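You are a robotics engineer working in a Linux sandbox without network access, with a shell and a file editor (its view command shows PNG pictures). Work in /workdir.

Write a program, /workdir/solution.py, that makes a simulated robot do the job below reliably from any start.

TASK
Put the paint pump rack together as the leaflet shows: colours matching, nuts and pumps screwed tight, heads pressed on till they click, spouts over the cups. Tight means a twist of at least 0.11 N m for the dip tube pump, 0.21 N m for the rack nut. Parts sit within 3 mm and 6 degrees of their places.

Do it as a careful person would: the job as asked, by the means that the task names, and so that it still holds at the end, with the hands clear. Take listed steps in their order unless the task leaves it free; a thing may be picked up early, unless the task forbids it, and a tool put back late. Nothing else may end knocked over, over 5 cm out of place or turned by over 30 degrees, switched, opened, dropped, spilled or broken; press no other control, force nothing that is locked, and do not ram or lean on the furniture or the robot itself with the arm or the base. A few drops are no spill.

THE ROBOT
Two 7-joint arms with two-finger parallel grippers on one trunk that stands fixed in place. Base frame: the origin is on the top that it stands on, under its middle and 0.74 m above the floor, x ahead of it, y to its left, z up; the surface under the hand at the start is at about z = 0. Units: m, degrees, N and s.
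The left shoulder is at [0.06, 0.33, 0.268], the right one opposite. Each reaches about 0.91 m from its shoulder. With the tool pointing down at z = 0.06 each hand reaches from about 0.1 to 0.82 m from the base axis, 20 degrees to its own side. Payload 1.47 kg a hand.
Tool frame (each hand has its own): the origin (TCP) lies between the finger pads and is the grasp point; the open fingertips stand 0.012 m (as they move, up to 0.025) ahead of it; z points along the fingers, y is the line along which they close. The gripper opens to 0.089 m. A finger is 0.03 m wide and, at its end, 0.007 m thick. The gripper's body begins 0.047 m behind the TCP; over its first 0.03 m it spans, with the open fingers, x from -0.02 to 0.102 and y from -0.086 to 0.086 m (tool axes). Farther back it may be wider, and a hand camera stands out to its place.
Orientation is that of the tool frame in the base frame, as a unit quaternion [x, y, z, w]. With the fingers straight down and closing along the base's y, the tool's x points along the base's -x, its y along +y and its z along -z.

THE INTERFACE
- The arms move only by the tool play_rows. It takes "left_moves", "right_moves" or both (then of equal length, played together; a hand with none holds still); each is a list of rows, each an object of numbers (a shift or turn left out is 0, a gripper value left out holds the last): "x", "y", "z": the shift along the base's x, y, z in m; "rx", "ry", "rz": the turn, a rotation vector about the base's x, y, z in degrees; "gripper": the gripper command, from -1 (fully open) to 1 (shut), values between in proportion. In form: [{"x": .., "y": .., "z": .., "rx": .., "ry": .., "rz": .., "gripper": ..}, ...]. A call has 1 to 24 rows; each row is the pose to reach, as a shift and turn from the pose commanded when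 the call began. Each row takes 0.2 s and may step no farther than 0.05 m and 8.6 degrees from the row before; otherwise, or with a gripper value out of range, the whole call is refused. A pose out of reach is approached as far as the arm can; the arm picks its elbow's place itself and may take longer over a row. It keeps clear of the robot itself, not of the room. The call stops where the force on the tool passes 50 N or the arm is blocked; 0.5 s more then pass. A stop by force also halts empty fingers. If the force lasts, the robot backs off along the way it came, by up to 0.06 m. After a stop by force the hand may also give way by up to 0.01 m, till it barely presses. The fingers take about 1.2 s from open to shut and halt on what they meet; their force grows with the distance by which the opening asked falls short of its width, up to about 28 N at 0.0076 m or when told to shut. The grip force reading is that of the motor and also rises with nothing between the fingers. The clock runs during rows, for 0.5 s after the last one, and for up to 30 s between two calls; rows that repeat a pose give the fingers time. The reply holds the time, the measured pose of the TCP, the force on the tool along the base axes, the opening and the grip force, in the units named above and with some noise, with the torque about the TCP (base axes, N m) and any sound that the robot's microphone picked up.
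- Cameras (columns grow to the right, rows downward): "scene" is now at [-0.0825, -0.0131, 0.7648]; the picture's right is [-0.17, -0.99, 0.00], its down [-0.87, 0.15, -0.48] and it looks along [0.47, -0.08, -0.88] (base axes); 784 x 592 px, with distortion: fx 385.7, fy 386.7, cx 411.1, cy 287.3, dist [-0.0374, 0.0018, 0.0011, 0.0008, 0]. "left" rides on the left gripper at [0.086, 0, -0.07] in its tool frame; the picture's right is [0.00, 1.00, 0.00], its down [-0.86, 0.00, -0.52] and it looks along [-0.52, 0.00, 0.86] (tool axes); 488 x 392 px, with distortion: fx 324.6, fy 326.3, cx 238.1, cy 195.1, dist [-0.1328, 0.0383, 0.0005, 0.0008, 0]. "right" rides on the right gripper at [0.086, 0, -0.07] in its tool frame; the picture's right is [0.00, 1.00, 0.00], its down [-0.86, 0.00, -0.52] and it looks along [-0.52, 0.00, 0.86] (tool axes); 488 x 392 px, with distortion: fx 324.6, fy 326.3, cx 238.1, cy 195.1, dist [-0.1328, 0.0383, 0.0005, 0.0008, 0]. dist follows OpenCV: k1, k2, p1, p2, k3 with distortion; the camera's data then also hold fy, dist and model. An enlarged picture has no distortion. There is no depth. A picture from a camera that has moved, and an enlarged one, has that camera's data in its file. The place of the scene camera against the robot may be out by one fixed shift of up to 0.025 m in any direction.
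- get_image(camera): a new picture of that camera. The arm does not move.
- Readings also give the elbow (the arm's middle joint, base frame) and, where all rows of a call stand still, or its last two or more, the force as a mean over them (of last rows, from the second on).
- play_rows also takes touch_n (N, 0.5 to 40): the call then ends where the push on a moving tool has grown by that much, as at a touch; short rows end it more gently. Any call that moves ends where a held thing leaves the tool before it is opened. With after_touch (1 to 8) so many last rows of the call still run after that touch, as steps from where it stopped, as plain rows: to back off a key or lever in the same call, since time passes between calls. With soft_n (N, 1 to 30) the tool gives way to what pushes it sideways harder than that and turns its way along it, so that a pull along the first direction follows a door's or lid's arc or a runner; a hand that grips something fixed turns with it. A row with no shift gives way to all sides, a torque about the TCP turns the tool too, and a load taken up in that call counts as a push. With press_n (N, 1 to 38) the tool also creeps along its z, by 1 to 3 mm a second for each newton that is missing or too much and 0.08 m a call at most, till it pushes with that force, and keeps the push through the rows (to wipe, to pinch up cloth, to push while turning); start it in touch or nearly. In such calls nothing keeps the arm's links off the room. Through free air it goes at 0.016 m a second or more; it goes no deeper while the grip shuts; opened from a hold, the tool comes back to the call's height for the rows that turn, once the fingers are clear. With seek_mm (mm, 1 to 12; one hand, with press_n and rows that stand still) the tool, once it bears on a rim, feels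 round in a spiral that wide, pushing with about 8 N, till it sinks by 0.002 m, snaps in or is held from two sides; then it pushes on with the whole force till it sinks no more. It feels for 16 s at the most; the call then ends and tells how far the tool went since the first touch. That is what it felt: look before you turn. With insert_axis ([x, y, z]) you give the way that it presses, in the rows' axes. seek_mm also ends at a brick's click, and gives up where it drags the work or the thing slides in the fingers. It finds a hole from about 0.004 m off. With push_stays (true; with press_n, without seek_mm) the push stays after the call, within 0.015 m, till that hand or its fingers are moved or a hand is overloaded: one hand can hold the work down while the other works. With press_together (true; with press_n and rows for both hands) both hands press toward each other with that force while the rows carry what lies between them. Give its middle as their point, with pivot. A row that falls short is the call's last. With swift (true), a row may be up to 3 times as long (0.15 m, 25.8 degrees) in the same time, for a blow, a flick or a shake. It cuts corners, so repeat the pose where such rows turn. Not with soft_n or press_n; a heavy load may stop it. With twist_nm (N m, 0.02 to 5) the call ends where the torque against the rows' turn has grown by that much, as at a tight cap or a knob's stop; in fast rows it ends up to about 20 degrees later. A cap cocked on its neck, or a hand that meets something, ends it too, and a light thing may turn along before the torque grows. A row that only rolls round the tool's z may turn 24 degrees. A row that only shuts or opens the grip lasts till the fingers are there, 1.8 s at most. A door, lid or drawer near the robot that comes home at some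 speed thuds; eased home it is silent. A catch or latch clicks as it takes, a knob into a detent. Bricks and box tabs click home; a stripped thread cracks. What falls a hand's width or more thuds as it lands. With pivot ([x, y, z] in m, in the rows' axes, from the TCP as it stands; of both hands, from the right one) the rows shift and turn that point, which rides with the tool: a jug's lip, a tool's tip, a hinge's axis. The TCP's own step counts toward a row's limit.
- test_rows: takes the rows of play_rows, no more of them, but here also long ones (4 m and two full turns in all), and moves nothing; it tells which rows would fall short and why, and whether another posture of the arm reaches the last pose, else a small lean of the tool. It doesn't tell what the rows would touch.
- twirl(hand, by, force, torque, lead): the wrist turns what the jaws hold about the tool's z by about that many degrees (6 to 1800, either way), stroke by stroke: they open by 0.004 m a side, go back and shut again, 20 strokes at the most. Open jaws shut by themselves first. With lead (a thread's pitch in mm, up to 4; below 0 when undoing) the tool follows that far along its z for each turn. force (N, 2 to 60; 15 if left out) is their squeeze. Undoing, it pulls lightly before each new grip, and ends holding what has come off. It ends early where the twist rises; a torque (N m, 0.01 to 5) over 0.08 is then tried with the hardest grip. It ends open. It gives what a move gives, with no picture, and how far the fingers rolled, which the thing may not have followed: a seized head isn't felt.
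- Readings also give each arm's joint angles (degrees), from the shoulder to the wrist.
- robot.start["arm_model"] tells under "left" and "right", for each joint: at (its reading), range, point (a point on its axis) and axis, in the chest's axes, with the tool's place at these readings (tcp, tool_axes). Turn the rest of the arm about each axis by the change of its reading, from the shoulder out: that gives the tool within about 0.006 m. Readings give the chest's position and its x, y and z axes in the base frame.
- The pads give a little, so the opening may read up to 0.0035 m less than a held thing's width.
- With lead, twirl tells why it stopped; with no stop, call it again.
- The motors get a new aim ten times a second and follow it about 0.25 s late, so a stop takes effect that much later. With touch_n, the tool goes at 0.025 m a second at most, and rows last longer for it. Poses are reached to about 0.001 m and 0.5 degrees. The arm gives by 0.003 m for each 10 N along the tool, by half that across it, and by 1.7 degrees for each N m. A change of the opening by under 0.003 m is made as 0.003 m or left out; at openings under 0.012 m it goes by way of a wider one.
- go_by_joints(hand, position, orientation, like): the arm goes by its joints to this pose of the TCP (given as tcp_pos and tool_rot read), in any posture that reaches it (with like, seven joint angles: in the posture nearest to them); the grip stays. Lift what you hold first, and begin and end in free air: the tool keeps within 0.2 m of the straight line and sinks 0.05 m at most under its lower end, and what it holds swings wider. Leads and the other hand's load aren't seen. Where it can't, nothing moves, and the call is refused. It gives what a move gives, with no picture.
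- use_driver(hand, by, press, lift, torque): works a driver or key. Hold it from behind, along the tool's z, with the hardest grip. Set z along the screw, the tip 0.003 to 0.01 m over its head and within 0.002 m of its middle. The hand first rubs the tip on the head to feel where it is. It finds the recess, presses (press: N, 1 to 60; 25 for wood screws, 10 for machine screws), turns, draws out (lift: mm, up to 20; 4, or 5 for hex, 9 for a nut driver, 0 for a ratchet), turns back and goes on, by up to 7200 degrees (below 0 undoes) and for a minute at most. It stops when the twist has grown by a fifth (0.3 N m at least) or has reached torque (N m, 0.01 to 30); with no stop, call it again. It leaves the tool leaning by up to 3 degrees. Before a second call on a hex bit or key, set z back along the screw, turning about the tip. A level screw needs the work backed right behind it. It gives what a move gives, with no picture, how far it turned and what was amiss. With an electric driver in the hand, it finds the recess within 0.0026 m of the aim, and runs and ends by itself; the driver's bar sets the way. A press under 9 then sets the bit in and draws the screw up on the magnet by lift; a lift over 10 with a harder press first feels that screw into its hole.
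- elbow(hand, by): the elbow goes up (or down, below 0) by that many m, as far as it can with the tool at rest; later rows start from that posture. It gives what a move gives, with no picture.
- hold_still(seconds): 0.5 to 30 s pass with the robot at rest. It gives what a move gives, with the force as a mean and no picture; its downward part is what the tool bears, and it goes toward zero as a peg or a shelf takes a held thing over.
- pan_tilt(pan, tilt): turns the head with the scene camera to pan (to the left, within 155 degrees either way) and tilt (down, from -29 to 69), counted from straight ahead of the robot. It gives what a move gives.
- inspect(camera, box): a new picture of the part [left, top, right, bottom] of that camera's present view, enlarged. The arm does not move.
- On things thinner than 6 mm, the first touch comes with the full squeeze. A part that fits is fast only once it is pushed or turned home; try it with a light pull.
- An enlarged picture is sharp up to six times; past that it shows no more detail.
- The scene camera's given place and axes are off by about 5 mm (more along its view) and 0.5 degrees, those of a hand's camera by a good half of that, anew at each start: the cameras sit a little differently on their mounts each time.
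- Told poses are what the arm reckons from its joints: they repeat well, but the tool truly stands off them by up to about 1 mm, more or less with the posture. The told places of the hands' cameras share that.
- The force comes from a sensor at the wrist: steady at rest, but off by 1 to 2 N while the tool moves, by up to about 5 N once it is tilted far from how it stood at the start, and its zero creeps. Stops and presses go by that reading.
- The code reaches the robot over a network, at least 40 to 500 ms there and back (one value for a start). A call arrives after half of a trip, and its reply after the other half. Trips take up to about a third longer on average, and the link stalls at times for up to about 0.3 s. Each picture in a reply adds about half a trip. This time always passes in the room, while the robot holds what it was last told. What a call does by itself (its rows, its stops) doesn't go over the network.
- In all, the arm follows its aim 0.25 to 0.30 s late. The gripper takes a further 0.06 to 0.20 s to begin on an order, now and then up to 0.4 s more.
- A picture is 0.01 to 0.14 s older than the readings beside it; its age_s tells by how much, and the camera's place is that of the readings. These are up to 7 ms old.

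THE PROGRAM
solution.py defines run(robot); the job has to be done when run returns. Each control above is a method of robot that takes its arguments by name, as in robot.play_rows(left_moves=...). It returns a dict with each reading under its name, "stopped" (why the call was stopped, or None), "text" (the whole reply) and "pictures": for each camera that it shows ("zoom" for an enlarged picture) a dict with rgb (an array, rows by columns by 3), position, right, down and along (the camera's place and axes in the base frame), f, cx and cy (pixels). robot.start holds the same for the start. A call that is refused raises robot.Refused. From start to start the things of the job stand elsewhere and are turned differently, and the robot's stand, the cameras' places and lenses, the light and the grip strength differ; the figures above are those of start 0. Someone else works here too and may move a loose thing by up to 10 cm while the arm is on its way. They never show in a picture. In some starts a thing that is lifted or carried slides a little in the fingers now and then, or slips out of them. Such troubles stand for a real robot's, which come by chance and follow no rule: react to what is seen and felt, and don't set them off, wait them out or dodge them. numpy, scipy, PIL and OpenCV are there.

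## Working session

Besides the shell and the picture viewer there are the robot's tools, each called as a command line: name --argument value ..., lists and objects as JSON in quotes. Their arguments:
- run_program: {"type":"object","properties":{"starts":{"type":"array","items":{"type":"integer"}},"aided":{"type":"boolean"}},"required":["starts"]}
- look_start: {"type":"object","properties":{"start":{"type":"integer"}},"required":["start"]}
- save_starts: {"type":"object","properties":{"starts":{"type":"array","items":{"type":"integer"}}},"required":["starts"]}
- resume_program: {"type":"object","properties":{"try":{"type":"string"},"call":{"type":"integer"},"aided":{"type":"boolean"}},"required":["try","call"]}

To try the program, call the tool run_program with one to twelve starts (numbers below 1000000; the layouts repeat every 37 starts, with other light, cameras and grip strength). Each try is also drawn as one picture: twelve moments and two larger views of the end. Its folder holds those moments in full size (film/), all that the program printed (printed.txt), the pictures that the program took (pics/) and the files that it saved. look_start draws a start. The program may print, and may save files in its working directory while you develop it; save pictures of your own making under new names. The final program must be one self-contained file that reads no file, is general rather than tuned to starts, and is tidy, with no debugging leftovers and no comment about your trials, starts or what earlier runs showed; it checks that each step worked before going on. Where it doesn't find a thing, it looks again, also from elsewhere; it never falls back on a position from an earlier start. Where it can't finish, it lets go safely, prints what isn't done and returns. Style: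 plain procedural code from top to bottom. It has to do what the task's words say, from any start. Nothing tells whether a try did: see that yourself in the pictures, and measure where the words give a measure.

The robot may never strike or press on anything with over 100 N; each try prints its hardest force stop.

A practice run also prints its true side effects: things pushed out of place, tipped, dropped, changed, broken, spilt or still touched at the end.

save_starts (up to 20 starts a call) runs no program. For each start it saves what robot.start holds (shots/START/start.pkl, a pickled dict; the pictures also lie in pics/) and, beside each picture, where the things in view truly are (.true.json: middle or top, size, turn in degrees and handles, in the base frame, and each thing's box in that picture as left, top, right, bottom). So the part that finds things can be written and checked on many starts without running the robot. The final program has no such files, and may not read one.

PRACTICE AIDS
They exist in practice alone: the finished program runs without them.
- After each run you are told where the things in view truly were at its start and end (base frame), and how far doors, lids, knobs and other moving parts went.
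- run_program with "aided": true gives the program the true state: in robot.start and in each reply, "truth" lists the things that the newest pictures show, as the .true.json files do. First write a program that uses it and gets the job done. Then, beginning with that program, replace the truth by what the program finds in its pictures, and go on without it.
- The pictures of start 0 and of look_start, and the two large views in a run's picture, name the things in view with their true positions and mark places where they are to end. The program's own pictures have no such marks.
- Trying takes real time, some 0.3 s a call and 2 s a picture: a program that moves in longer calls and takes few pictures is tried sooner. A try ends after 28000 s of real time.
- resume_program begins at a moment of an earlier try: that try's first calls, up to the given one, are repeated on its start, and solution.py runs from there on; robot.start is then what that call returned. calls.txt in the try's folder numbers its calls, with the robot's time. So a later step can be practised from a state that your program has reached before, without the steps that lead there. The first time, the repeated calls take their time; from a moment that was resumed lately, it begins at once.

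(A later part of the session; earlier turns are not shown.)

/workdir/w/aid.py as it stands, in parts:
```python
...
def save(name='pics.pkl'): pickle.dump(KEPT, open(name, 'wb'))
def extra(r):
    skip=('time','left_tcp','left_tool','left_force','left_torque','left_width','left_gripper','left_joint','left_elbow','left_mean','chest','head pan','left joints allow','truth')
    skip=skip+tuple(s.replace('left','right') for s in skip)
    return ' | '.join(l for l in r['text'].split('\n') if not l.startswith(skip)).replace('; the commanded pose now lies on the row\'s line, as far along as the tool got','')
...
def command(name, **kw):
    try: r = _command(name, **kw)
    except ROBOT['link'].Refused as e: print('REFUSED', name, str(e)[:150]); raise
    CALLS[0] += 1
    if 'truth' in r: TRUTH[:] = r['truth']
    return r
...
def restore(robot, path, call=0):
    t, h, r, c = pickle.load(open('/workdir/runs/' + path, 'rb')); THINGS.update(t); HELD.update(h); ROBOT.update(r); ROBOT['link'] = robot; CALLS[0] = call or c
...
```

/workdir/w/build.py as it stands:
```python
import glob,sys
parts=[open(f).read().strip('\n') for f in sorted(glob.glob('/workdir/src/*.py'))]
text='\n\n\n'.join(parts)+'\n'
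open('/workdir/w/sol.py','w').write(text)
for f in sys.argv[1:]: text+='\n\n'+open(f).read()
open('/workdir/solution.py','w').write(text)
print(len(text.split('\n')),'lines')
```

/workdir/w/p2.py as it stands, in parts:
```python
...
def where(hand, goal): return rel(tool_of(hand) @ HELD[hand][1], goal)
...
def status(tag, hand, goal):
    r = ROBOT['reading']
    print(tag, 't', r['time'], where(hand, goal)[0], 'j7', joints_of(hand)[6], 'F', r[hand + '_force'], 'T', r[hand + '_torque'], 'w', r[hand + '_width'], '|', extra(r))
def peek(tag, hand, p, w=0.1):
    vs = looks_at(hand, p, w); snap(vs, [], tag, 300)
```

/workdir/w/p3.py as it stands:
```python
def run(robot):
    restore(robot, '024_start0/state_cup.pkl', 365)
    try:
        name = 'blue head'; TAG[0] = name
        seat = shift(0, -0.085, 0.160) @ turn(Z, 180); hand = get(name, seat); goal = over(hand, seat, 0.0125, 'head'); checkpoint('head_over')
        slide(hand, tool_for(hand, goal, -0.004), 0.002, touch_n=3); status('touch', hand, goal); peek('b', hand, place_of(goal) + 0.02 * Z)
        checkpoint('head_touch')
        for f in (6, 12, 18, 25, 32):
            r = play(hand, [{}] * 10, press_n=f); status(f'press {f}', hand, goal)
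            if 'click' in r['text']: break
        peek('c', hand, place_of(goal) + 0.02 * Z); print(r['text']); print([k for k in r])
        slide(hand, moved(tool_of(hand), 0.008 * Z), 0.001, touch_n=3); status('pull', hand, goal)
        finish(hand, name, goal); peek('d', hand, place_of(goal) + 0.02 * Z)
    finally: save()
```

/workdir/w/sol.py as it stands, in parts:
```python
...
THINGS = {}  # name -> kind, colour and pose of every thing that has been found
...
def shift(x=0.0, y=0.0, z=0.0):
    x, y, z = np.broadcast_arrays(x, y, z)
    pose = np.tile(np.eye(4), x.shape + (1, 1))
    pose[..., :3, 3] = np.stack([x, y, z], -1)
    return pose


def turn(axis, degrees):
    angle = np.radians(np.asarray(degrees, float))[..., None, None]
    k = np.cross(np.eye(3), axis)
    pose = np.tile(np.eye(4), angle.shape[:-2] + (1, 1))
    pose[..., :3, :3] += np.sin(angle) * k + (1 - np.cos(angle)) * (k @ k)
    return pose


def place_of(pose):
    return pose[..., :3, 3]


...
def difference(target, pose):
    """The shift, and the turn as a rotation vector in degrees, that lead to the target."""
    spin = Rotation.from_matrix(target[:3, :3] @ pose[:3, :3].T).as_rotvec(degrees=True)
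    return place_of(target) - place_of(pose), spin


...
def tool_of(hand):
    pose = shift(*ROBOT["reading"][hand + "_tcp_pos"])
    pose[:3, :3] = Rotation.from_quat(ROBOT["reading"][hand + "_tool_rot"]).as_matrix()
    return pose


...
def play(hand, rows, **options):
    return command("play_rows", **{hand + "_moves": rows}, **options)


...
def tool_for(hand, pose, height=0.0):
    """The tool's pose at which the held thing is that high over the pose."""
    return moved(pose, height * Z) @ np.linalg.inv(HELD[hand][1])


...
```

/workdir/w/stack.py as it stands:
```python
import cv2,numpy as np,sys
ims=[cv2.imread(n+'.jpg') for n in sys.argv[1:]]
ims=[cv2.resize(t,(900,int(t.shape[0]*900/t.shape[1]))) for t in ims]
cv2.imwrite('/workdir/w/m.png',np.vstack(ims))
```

resume_program --try "runs/024_start0" --call 365

```text
start 0: the program crashed; ended at 801 s after 0 calls; force stops 0; side effects: none; picture: runs/026_start0/film.png
truly, at the start (base frame, m): pump rack base middle [0.39, -0.05, 0.066], turned -90.0 degrees; square bottle middle [0.382, 0.174, 0.061], turned -170.0 degrees; drip cup middle [0.138, 0.184, 0.02], turned 9.0 degrees; square bottle middle [0.151, -0.047, 0.061], turned -59.0 degrees; drip cup middle [0.504, 0.182, 0.02], turned 179.0 degrees; square bottle middle [0.291, 0.241, 0.061], turned 158.0 degrees; drip cup middle [0.513, 0.262, 0.02], turned -99.0 degrees; neck plate middle [0.28, 0.021, 0.004], turned -89.0 degrees; dip tube pump middle [0.424, -0.52, 0.019], turned -20.0 degrees; pump head middle [0.586, -0.402, 0.014], turned 90.0 degrees; dip tube pump middle [0.517, -0.302, 0.019], turned -168.0 degrees; pump head middle [0.193, -0.264, 0.014], turned 53.0 degrees; dip tube pump middle [0.312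, -0.299, 0.015], turned -53.0 degrees; pump head middle [0.17, -0.362, 0.014], turned -21.0 degrees; rack nut middle [0.131, 0.244, 0.01], turned 92.0 degrees; rack nut middle [0.506, -0.159, 0.01], turned 161.0 degrees
truly, at the end (base frame, m): pump rack base middle [0.389, -0.049, 0.066], turned -90.0 degrees; square bottle middle [0.413, 0.036, 0.078], turned -179.0 degrees; drip cup middle [0.356, -0.134, 0.037], turned 129.0 degrees; square bottle middle [0.414, -0.048, 0.078], turned 0.0 degrees; drip cup middle [0.504, 0.182, 0.02], turned 179.0 degrees; square bottle middle [0.414, -0.134, 0.078], turned -178.0 degrees; drip cup middle [0.513, 0.262, 0.02], turned -99.0 degrees; neck plate middle [0.413, -0.049, 0.118], turned -90.0 degrees; dip tube pump middle [0.424, -0.52, 0.019], turned -20.0 degrees; pump head middle [0.586, -0.402, 0.014], turned 90.0 degrees; dip tube pump middle [0.517, -0.302, 0.019], turned -168.0 degrees; pump head middle [0.193, -0.264, 0.014], turned 53.0 degrees; dip tube pump middle [0.414, -0.134, 0.102], turned 32.0 degrees; pump head middle [0.17, -0.362, 0.014], turned -21.0 degrees; rack nut middle [0.131, 0.244, 0.01], turned 92.0 degrees; rack nut middle [0.413, 0.101, 0.132], turned -154.0 degrees
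blue head None
Traceback (most recent call last):
  File "solution.py", line 1619, in run
    seat = shift(0, -0.085, 0.160) @ turn(Z, 180); hand = get(name, seat); goal = over(hand, seat, 0.0125, 'head'); checkpoint('head_over')
                                                          ~~~^^^^^^^^^^^^
  File "solution.py", line 1602, in get
    if grasp(name, plan): print(' held w', opening_of(plan['hand'])); return plan['hand']
       ~~~~~^^^^^^^^^^^^
  File "solution.py", line 1454, in grasp
    hand, lifts, width = plan["hand"], plan["lifts"], plan["width"]
                         ~~~~^^^^^^^^
TypeError: 'NoneType' object is not subscriptable
```

```bash
cd /workdir && sed -i "s/name = 'blue head'/name = 'red head'/" w/p3.py && python3 w/build.py w/aid.py w/p2.py w/p3.py
```

```text
1629 lines
```

resume_program --try "runs/024_start0" --call 365

```text
start 0: the program ran to its end; ended at 866 s after 42 calls; force stops 0; side effects: none; picture: runs/027_start0/film.png
truly, at the start (base frame, m): pump rack base middle [0.39, -0.05, 0.066], turned -90.0 degrees; square bottle middle [0.382, 0.174, 0.061], turned -170.0 degrees; drip cup middle [0.138, 0.184, 0.02], turned 9.0 degrees; square bottle middle [0.151, -0.047, 0.061], turned -59.0 degrees; drip cup middle [0.504, 0.182, 0.02], turned 179.0 degrees; square bottle middle [0.291, 0.241, 0.061], turned 158.0 degrees; drip cup middle [0.513, 0.262, 0.02], turned -99.0 degrees; neck plate middle [0.28, 0.021, 0.004], turned -89.0 degrees; dip tube pump middle [0.424, -0.52, 0.019], turned -20.0 degrees; pump head middle [0.586, -0.402, 0.014], turned 90.0 degrees; dip tube pump middle [0.517, -0.302, 0.019], turned -168.0 degrees; pump head middle [0.193, -0.264, 0.014], turned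 53.0 degrees; dip tube pump middle [0.312, -0.299, 0.015], turned -53.0 degrees; pump head middle [0.17, -0.362, 0.014], turned -21.0 degrees; rack nut middle [0.131, 0.244, 0.01], turned 92.0 degrees; rack nut middle [0.506, -0.159, 0.01], turned 161.0 degrees
truly, at the end (base frame, m): pump rack base middle [0.389, -0.049, 0.066], turned -90.0 degrees; square bottle middle [0.413, 0.036, 0.078], turned -179.0 degrees; drip cup middle [0.356, -0.134, 0.037], turned 129.0 degrees; square bottle middle [0.414, -0.048, 0.078], turned 0.0 degrees; drip cup middle [0.504, 0.182, 0.02], turned 179.0 degrees; square bottle middle [0.413, -0.133, 0.078], turned -180.0 degrees; drip cup middle [0.513, 0.262, 0.02], turned -99.0 degrees; neck plate middle [0.413, -0.049, 0.118], turned -90.0 degrees; dip tube pump middle [0.424, -0.52, 0.019], turned -20.0 degrees; pump head middle [0.391, -0.133, 0.179], turned -89.0 degrees; dip tube pump middle [0.517, -0.302, 0.019], turned -168.0 degrees; pump head middle [0.193, -0.264, 0.014], turned 53.0 degrees; dip tube pump middle [0.413, -0.133, 0.102], turned 30.0 degrees; pump head middle [0.17, -0.362, 0.014], turned -21.0 degrees; rack nut middle [0.131, 0.244, 0.01], turned 92.0 degrees; rack nut middle [0.413, 0.101, 0.132], turned -154.0 degrees
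.4, -0.3, 0.1], [-0.0, 0.7, -0.2])
head 0 rack True ([0.4, -0.4, 0.0], [-0.0, -0.0, -0.1])
  hold [0.74 0.74] ([0.1, -0.2, 0.2], [-0.0, 0.0, 0.1]) ([0.2, -0.3, 0.8], [-0.1, 2.1, 0.2])
head 1 rack True ([-0.3, -0.4, 0.0], [-0.0, -0.0, -0.2])
CP head_over 392 t 842.5 real 38
touch t 844.6 [-0.4, -0.4, 10.7] j7 -151.7 F [0.9, 0.1, 1.5] T [-0.01, 0.14, 0.01] w 0.0284 | stopped in row 7 (right hand): the force on the tool changed by as much as was asked
CP head_touch 395 t 844.6 real 45
press 6 t 848.4 [-0.4, -0.5, 10.4] j7 -151.7 F [0.1, -0.7, 6.0] T [-0.03, 0.15, 0.0] w 0.0284 | 
press 12 t 851.3 [-1.5, -0.2, 8.8] j7 -151.8 F [-2.5, -1.3, 12.9] T [-0.08, 0.22, 0.01] w 0.0284 | 
press 18 t 854.0 [-1.9, -1.1, 5.9] j7 -151.6 F [-2.4, -2.4, 17.2] T [-0.14, 0.21, 0.01] w 0.0284 | 
press 25 t 856.9 [-3.7, -1.3, 4.9] j7 -151.6 F [-4.1, -3.0, 25.1] T [-0.16, 0.17, 0.02] w 0.0284 | 
press 32 t 859.7 [-5.4, -1.8, 4.5] j7 -151.6 F [-4.7, -5.3, 31.6] T [-0.16, 0.19, 0.06] w 0.0284 | 
time: 859.7
left_tcp_pos: [0.061, 0.3237, 1.1728]
left_tool_rot: [0.097, -0.099, 0.7, 0.701]
left_force: [4.4, 4.3, -1.8]
left_mean force: [4.33, 4.35, -1.86]
left_torque: [0.51, -0.64, -0.14]
left_width: 0.0588
left_gripper_force: 0.0
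left_joint angles: [89.6, -14.0, 0.7, 31.9, 2.8, -2.0, -3.1]
left_elbow: [0.059, 0.3502, 0.5652]
right_tcp_pos: [0.4182, -0.1322, 0.194]
right_tool_rot: [-0.007, 1.0, 0.003, 0.01]
right_force: [-4.7, -5.3, 31.6]
right_mean force: [-5.29, -5.24, 31.14]
right_torque: [-0.16, 0.19, 0.06]
right_width: 0.0284
right_gripper_force: 27.5
right_joint angles: [28.5, -10.0, 0.5, 133.8, -0.2, 55.1, -151.6]
right_elbow: [0.0609, -0.3291, 0.566]
right joints allow a turn about the tool's z of: [330.0, -20.0]
chest position: [-0.0002, -0.0002, 0.268]
chest axes: [[1.0, 0.0, 0.0005], [0.0, 1.0, -0.0001], [-0.0005, 0.0001, 1.0]]
head pan, tilt: [-9.6, 61.4]
['stopped', 'text', 'time', 'left_tcp_pos', 'left_tool_rot', 'left_force', 'left_mean force', 'left_torque', 'left_width', 'left_gripper_force', 'left_joint angles', 'left_elbow', 'right_tcp_pos', 'right_tool_rot', 'right_force', 'right_mean force', 'right_torque', 'right_width', 'right_gripper_force', 'right_joint angles', 'right_elbow', "right joints allow a turn about the tool's z of", 'chest position', 'chest axes', 'head pan, tilt', 'pictures']
pull t 862.3 [-5.1, -1.5, 4.9] j7 -151.5 F [1.1, -0.1, 2.4] T [-0.04, 0.06, 0.0] w 0.0284 | stopped in row 5 (right hand): the force on the tool changed by as much as was asked
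```

```bash
cd /workdir/runs/027_start0 && python3 ../../w/stack.py head1 b c d && head -8 printed.txt | cut -c1-250
```

```text
red head ('right', np.float64(1.0), 0.014, np.float64(0.0))
 held w 0.0284
  hold [0.69 0.67] ([-0.7, -0.2, 0.9], [-0.0, 0.3, -0.2]) ([-2.4, -0.3, 0.1], [-0.0, 0.7, -0.2])
head 0 rack True ([0.4, -0.4, 0.0], [-0.0, -0.0, -0.1])
  hold [0.74 0.74] ([0.1, -0.2, 0.2], [-0.0, 0.0, 0.1]) ([0.2, -0.3, 0.8], [-0.1, 2.1, 0.2])
head 1 rack True ([-0.3, -0.4, 0.0], [-0.0, -0.0, -0.2])
CP head_over 392 t 842.5 real 38
touch t 844.6 [-0.4, -0.4, 10.7] j7 -151.7 F [0.9, 0.1, 1.5] T [-0.01, 0.14, 0.01] w 0.0284 | stopped in row 7 (right hand): the force on the tool changed by as much as was asked
```

View /workdir/w/m.png

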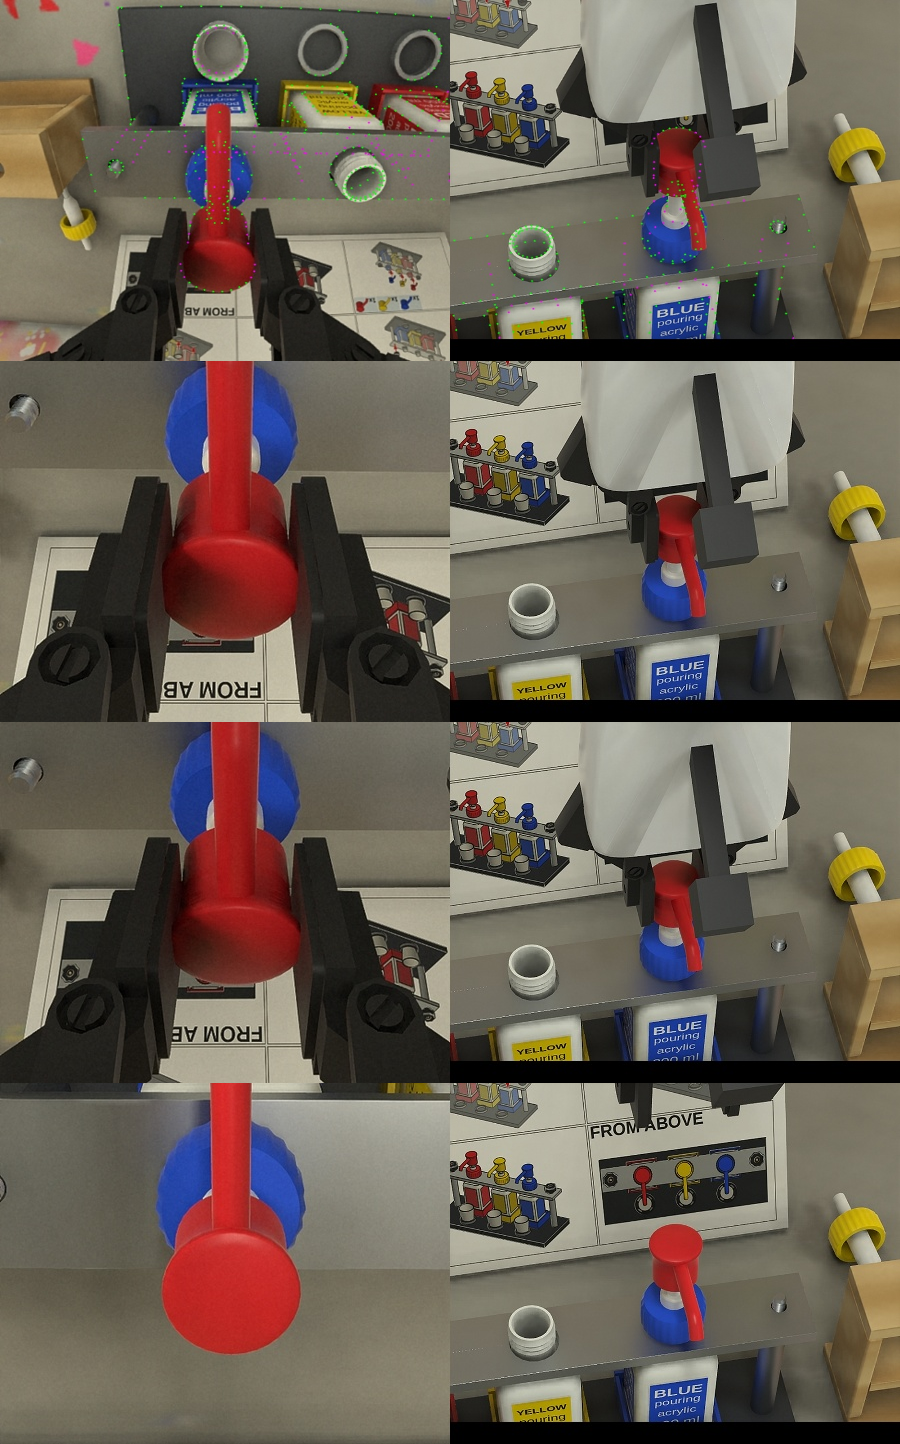

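```bash
cd /workdir && cat > w/p3.py <<'EOF'
def run(robot):
    restore(robot, '027_start0/state_head_touch.pkl', 395)
    hand = 'right'; name = 'red head'
    goal = THINGS['rack']['pose'] @ shift(0, -0.085, 0.160) @ turn(Z, 180)
    try:
        for i in range(14):
            r = play(hand, [{'z': -0.001}, {'z': -0.0015}, {'z': -0.0015}]); status(f'step {i}', hand, goal)
            if r['right_force'][2] > 42 or r['stopped']: break
        r = command('get_image', camera='scene')
        print([t for t in r['truth'] if t['name'] in ('pump head','dip tube pump') and t['centre'][2] > 0.05])
        for i in range(14):
            r = play(hand, [{'z': 0.002}]); status(f'up {i}', hand, goal)
            if r['right_force'][2] < -12 or r['stopped']: break
    finally: save()
EOF
python3 w/build.py w/aid.py w/p2.py w/p3.py
```

```text
1629 lines
```

resume_program --try "runs/027_start0" --call 395 --aided true

```text
start 0: the program ran to its end; ended at 880 s after 29 calls; force stops 0; side effects: pr head0 is still touched; picture: runs/028_start0/film.png
truly, at the start (base frame, m): pump rack base middle [0.39, -0.05, 0.066], turned -90.0 degrees; square bottle middle [0.382, 0.174, 0.061], turned -170.0 degrees; drip cup middle [0.138, 0.184, 0.02], turned 9.0 degrees; square bottle middle [0.151, -0.047, 0.061], turned -59.0 degrees; drip cup middle [0.504, 0.182, 0.02], turned 179.0 degrees; square bottle middle [0.291, 0.241, 0.061], turned 158.0 degrees; drip cup middle [0.513, 0.262, 0.02], turned -99.0 degrees; neck plate middle [0.28, 0.021, 0.004], turned -89.0 degrees; dip tube pump middle [0.424, -0.52, 0.019], turned -20.0 degrees; pump head middle [0.586, -0.402, 0.014], turned 90.0 degrees; dip tube pump middle [0.517, -0.302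, 0.019], turned -168.0 degrees; pump head middle [0.193, -0.264, 0.014], turned 53.0 degrees; dip tube pump middle [0.312, -0.299, 0.015], turned -53.0 degrees; pump head middle [0.17, -0.362, 0.014], turned -21.0 degrees; rack nut middle [0.131, 0.244, 0.01], turned 92.0 degrees; rack nut middle [0.506, -0.159, 0.01], turned 161.0 degrees
truly, at the end (base frame, m): pump rack base middle [0.389, -0.049, 0.066], turned -90.0 degrees; square bottle middle [0.413, 0.036, 0.078], turned -179.0 degrees; drip cup middle [0.356, -0.134, 0.037], turned 129.0 degrees; square bottle middle [0.414, -0.048, 0.078], turned 0.0 degrees; drip cup middle [0.504, 0.182, 0.02], turned 179.0 degrees; square bottle middle [0.414, -0.133, 0.078], turned -180.0 degrees; drip cup middle [0.513, 0.262, 0.02], turned -99.0 degrees; neck plate middle [0.413, -0.049, 0.118], turned -90.0 degrees; dip tube pump middle [0.424, -0.52, 0.019], turned -20.0 degrees; pump head middle [0.39, -0.134, 0.193], turned -89.0 degrees; dip tube pump middle [0.517, -0.302, 0.019], turned -168.0 degrees; pump head middle [0.193, -0.264, 0.014], turned 53.0 degrees; dip tube pump middle [0.414, -0.133, 0.102], turned 30.0 degrees; pump head middle [0.17, -0.362, 0.014], turned -21.0 degrees; rack nut middle [0.131, 0.244, 0.01], turned 92.0 degrees; rack nut middle [0.413, 0.101, 0.132], turned -154.0 degrees
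T [-0.07, 0.19, 0.01] w 0.0284 | 
step 5 t 854.1 [-1.1, -0.3, 6.9] j7 -151.8 F [-0.4, -0.2, 9.3] T [-0.09, 0.19, 0.01] w 0.0284 | 
step 6 t 855.5 [-1.2, -0.4, 6.9] j7 -151.8 F [-0.6, -0.3, 11.3] T [-0.09, 0.19, 0.01] w 0.0284 | 
step 7 t 857.0 [-1.3, -0.6, 6.6] j7 -151.8 F [-2.5, -1.2, 14.8] T [-0.11, 0.25, 0.01] w 0.0284 | 
step 8 t 858.4 [-1.4, -0.7, 6.2] j7 -151.8 F [-3.0, -1.6, 16.6] T [-0.12, 0.3, 0.0] w 0.0284 | 
step 9 t 859.8 [-1.9, -1.0, 5.9] j7 -151.7 F [-3.1, -2.1, 17.9] T [-0.1, 0.29, 0.01] w 0.0284 | 
step 10 t 861.1 [-2.3, -1.0, 5.6] j7 -151.6 F [-2.4, -2.6, 19.5] T [-0.15, 0.28, 0.01] w 0.0284 | 
step 11 t 862.5 [-2.5, -1.0, 5.4] j7 -151.8 F [-2.6, -1.9, 20.9] T [-0.1, 0.27, 0.01] w 0.0284 | 
step 12 t 864.0 [-3.3, -1.2, 5.1] j7 -151.7 F [-3.1, -2.9, 24.2] T [-0.12, 0.23, 0.02] w 0.0284 | 
step 13 t 865.3 [-3.6, -1.3, 5.0] j7 -151.7 F [-3.4, -3.2, 25.9] T [-0.15, 0.28, 0.02] w 0.0284 | 
[{'name': 'pump head', 'centre': [0.393, -0.133, 0.18], 'size': [0.03, 0.076, 0.027], 'yaw': -89.0, 'tilt': 5, 'foot_top_z': [0.163, 0.197]}, {'name': 'dip tube pump', 'centre': [0.415, -0.133, 0.102], 'size': [0.038, 0.038, 0.14], 'yaw': 30.0, 'tilt': 0, 'foot_top_z': [0.032, 0.172]}]
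up 0 t 866.9 [-3.8, -1.3, 4.9] j7 -151.7 F [-2.6, -2.6, 22.6] T [-0.13, 0.2, 0.02] w 0.0284 | 
up 1 t 867.9 [-3.7, -1.2, 4.9] j7 -151.7 F [-0.9, -1.7, 18.7] T [-0.12, 0.15, 0.03] w 0.0284 | 
up 2 t 868.9 [-3.5, -1.0, 4.9] j7 -151.7 F [0.7, -1.0, 14.9] T [-0.06, 0.1, 0.03] w 0.0284 | 
up 3 t 869.8 [-3.2, -0.9, 4.9] j7 -151.7 F [2.7, 0.3, 11.0] T [-0.02, 0.04, 0.02] w 0.0284 | 
up 4 t 870.8 [-2.6, -0.8, 5.1] j7 -151.7 F [3.0, 0.9, 8.3] T [0.03, 0.02, 0.01] w 0.0284 | 
up 5 t 871.8 [-1.8, -0.7, 4.9] j7 -151.7 F [2.8, 0.2, 5.0] T [0.02, 0.08, 0.0] w 0.0284 | 
up 6 t 872.8 [-0.7, -0.2, 5.3] j7 -151.7 F [2.6, 0.8, 2.9] T [0.03, 0.02, 0.01] w 0.0284 | 
up 7 t 873.8 [0.1, 0.2, 5.4] j7 -151.6 F [3.3, 0.7, -0.3] T [-0.02, -0.02, 0.0] w 0.0284 | 
up 8 t 874.8 [0.3, 0.1, 7.5] j7 -151.7 F [2.0, 0.5, -0.1] T [-0.05, 0.11, 0.01] w 0.0284 | 
up 9 t 875.8 [0.3, 0.2, 8.0] j7 -151.7 F [2.5, 0.9, -3.8] T [-0.01, 0.08, 0.02] w 0.0284 | 
up 10 t 876.8 [-0.1, 0.1, 10.0] j7 -151.7 F [2.1, 0.8, -5.0] T [-0.02, 0.13, 0.0] w 0.0284 | 
up 11 t 877.8 [0.0, 0.0, 14.7] j7 -151.8 F [1.0, 0.1, 1.0] T [0.0, 0.14, 0.0] w 0.0284 | 
up 12 t 878.9 [0.1, 0.1, 16.0] j7 -151.8 F [1.4, 0.2, 0.7] T [-0.01, 0.19, 0.01] w 0.0284 | 
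up 13 t 879.9 [0.0, 0.2, 17.9] j7 -151.8 F [1.2, 0.1, 0.6] T [0.02, 0.16, 0.0] w 0.0284 |
```

```bash
cd /workdir && head -5 runs/028_start0/printed.txt | cut -c1-200; cat > w/p3.py <<'EOF'
def run(robot):
    restore(robot, '027_start0/state_head_touch.pkl', 395)
    hand = 'right'; name = 'red head'
    goal = THINGS['rack']['pose'] @ shift(0, -0.085, 0.160) @ turn(Z, 180)
    t0 = tool_for(hand, goal)
    try:
        for i in range(24):
            by, spin = difference(t0, tool_of(hand))
            row = dict(x=by[0], y=by[1], z=-0.0015, rx=spin[0], ry=spin[1], rz=spin[2])
            r = play(hand, [row]); 
            print(i, where(hand, goal), r['right_force'], r['right_torque'], extra(r))
            if r['right_force'][2] > 42 or r['stopped'] or 'click' in r['text']: break
        r = command('get_image', camera='scene')
        print([t for t in r['truth'] if t['name'] in ('pump head','dip tube pump') and t['centre'][2] > 0.05])
        peek('c', hand, place_of(goal) + 0.02 * Z)
        for i in range(14):
            by, spin = difference(t0, tool_of(hand))
            row = dict(x=by[0], y=by[1], z=0.003, rx=spin[0], ry=spin[1], rz=spin[2])
            r = play(hand, [row]); print('up', i, where(hand, goal)[0], r['right_force'], extra(r))
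            if r['right_force'][2] < -10 or r['stopped']: break
    finally: save()
EOF
python3 w/build.py w/aid.py w/p2.py w/p3.py
```

```text
step 0 t 847.0 [0.0, -0.1, 10.7] j7 -151.7 F [0.6, -0.1, 3.6] T [-0.04, 0.13, 0.01] w 0.0284 | 
step 1 t 848.5 [-0.6, 0.3, 10.2] j7 -151.8 F [0.4, -0.2, 6.2] T [-0.03, 0.2, 0.01] w 0.0284 | 
step 2 t 849.9 [-0.5, -0.5, 9.8] j7 -151.7 F [-0.2, -0.7, 8.1] T [-0.09, 0.16, 0.01] w 0.0284 | 
step 3 t 851.3 [-0.8, -0.2, 9.3] j7 -151.7 F [-0.5, -0.7, 9.2] T [-0.06, 0.16, 0.02] w 0.0284 | 
step 4 t 852.7 [-1.1, -0.0, 9.0] j7 -151.7 F [-0.5, -1.1, 10.7] T [-0.07, 0.19, 0.01] w 0.0284 | 
1636 lines
```

resume_program --try "runs/027_start0" --call 395 --aided true

```text
start 0: the program ran to its end; ended at 882 s after 38 calls; force stops 0; side effects: pr head0 is still touched; picture: runs/029_start0/film.png
truly, at the start (base frame, m): pump rack base middle [0.39, -0.05, 0.066], turned -90.0 degrees; square bottle middle [0.382, 0.174, 0.061], turned -170.0 degrees; drip cup middle [0.138, 0.184, 0.02], turned 9.0 degrees; square bottle middle [0.151, -0.047, 0.061], turned -59.0 degrees; drip cup middle [0.504, 0.182, 0.02], turned 179.0 degrees; square bottle middle [0.291, 0.241, 0.061], turned 158.0 degrees; drip cup middle [0.513, 0.262, 0.02], turned -99.0 degrees; neck plate middle [0.28, 0.021, 0.004], turned -89.0 degrees; dip tube pump middle [0.424, -0.52, 0.019], turned -20.0 degrees; pump head middle [0.586, -0.402, 0.014], turned 90.0 degrees; dip tube pump middle [0.517, -0.302, 0.019], turned -168.0 degrees; pump head middle [0.193, -0.264, 0.014], turned 53.0 degrees; dip tube pump middle [0.312, -0.299, 0.015], turned -53.0 degrees; pump head middle [0.17, -0.362, 0.014], turned -21.0 degrees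; rack nut middle [0.131, 0.244, 0.01], turned 92.0 degrees; rack nut middle [0.506, -0.159, 0.01], turned 161.0 degrees
truly, at the end (base frame, m): pump rack base middle [0.389, -0.049, 0.067], turned -90.0 degrees; square bottle middle [0.413, 0.036, 0.079], turned -179.0 degrees; drip cup middle [0.356, -0.134, 0.039], turned 129.0 degrees; square bottle middle [0.413, -0.049, 0.079], turned 0.0 degrees; drip cup middle [0.504, 0.182, 0.02], turned 179.0 degrees; square bottle middle [0.414, -0.134, 0.084], turned -180.0 degrees; drip cup middle [0.513, 0.262, 0.02], turned -99.0 degrees; neck plate middle [0.413, -0.049, 0.12], turned -90.0 degrees; dip tube pump middle [0.424, -0.52, 0.019], turned -20.0 degrees; pump head middle [0.39, -0.134, 0.179], turned -90.0 degrees; dip tube pump middle [0.517, -0.302, 0.019], turned -168.0 degrees; pump head middle [0.193, -0.264, 0.014], turned 53.0 degrees; dip tube pump middle [0.414, -0.134, 0.108], turned 30.0 degrees; pump head middle [0.17, -0.362, 0.014], turned -21.0 degrees; rack nut middle [0.131, 0.244, 0.01], turned 92.0 degrees; rack nut middle [0.413, 0.101, 0.132], turned -154.0 degrees
2, 0.09, 0.01] 
2 ([-0.5, -0.9, 9.7], [-0.1, 0.1, 0.0]) [-0.4, -1.2, 8.3] [-0.04, 0.15, 0.01] 
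3 ([-0.3, 0.3, 9.3], [0.3, -0.1, -0.1]) [0.0, 0.3, 9.6] [-0.03, 0.13, 0.01] 
4 ([-0.8, -0.5, 9.0], [-0.4, 0.1, -0.1]) [-0.9, -1.3, 11.6] [-0.11, 0.16, 0.02] 
5 ([0.0, 0.2, 6.7], [0.1, 0.1, -0.1]) [1.6, 0.3, 8.6] [-0.04, 0.12, 0.01] 
6 ([-0.1, 0.1, 6.6], [0.1, 0.1, -0.1]) [0.4, -0.6, 11.2] [-0.1, 0.11, 0.03] 
7 ([-0.3, 0.1, 6.4], [0.0, 0.1, -0.1]) [-0.7, -1.0, 14.4] [-0.1, 0.12, 0.02] 
8 ([-0.6, -0.3, 6.3], [-0.1, -0.0, 0.3]) [-1.2, -1.6, 16.6] [-0.1, 0.22, 0.02] 
9 ([-0.5, -0.2, 6.1], [-0.2, 0.1, 0.3]) [-0.3, -0.7, 17.1] [-0.1, 0.15, 0.02] 
10 ([-0.6, -0.2, 5.9], [-0.1, 0.2, -0.2]) [-0.5, -0.9, 19.3] [-0.07, 0.18, 0.02] 
11 ([-0.9, -0.4, 5.4], [-0.1, -0.0, -0.3]) [-1.2, -1.5, 22.4] [-0.1, 0.25, 0.01] 
12 ([-0.8, -0.3, 5.3], [-0.2, 0.2, 0.1]) [-0.4, -0.4, 23.5] [-0.11, 0.21, 0.0] 
13 ([-0.7, -0.3, 5.1], [0.1, 0.2, 0.0]) [1.3, -0.5, 24.5] [-0.1, 0.19, 0.01] 
14 ([-0.6, -0.5, 4.5], [-0.1, -0.1, 0.0]) [0.1, -1.8, 27.7] [-0.11, 0.16, 0.02] 
15 ([-0.4, -0.4, 4.3], [0.0, -0.0, -0.1]) [1.4, -0.6, 29.0] [-0.05, 0.16, 0.01] 
16 ([-0.1, 0.3, 0.7], [0.0, -0.1, 0.0]) [3.2, 1.9, 23.7] [0.0, 0.06, 0.01] heard: snap
17 ([-0.1, 0.2, 0.7], [0.0, -0.0, 0.0]) [3.1, 0.7, 25.5] [-0.02, 0.08, 0.02] 
18 ([-0.2, 0.1, 0.6], [0.1, -0.0, 0.0]) [1.3, -0.6, 29.3] [-0.05, 0.1, 0.02] 
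19 ([-0.5, -0.1, 0.5], [-0.2, 0.3, -0.1]) [0.3, -0.9, 31.4] [-0.13, 0.13, 0.03] 
20 ([-0.6, -0.4, 0.5], [-0.2, 0.3, -0.1]) [0.2, -2.2, 34.5] [-0.1, 0.1, 0.04] 
21 ([-0.6, -0.1, 0.3], [0.3, 0.2, 0.3]) [0.1, -1.0, 35.9] [-0.06, 0.12, -0.05] 
22 ([-0.5, -0.4, -1.0], [0.1, -0.2, 0.3]) [-0.3, -1.2, 36.7] [-0.07, 0.13, 0.01] 
23 ([-0.3, -0.8, -2.2], [-0.7, -0.0, -0.2]) [1.9, 0.1, 37.1] [-0.01, 0.14, 0.03] 
[{'name': 'pump head', 'centre': [0.391, -0.134, 0.173], 'size': [0.03, 0.076, 0.027], 'yaw': -90.0, 'tilt': 0, 'foot_top_z': [0.16, 0.187]}, {'name': 'dip tube pump', 'centre': [0.414, -0.134, 0.102], 'size': [0.038, 0.038, 0.14], 'yaw': 31.0, 'tilt': 0, 'foot_top_z': [0.032, 0.172]}]
up 0 [-0.1, -0.3, -2.4] [4.3, 1.5, 30.9] 
up 1 [1.0, 0.1, -2.4] [4.9, 3.3, 25.9] 
up 2 [1.9, 0.8, -2.4] [4.1, 3.5, 21.5] 
up 3 [1.3, 1.1, -2.3] [3.2, 3.0, 17.3] 
up 4 [1.8, 0.8, -2.5] [2.4, 1.7, 13.1] 
up 5 [1.2, 1.1, -2.3] [2.0, 2.2, 8.9] 
up 6 [1.4, 1.0, -2.3] [1.1, 0.8, 5.2] 
up 7 [0.5, 0.7, -1.9] [1.4, 0.1, 0.2] 
up 8 [0.0, -0.1, 0.5] [0.6, 0.2, -1.3] 
up 9 [0.3, 0.0, 1.0] [1.7, 1.8, -7.9] 
up 10 [0.6, -0.6, 3.0] [0.7, 2.8, -11.7]
```

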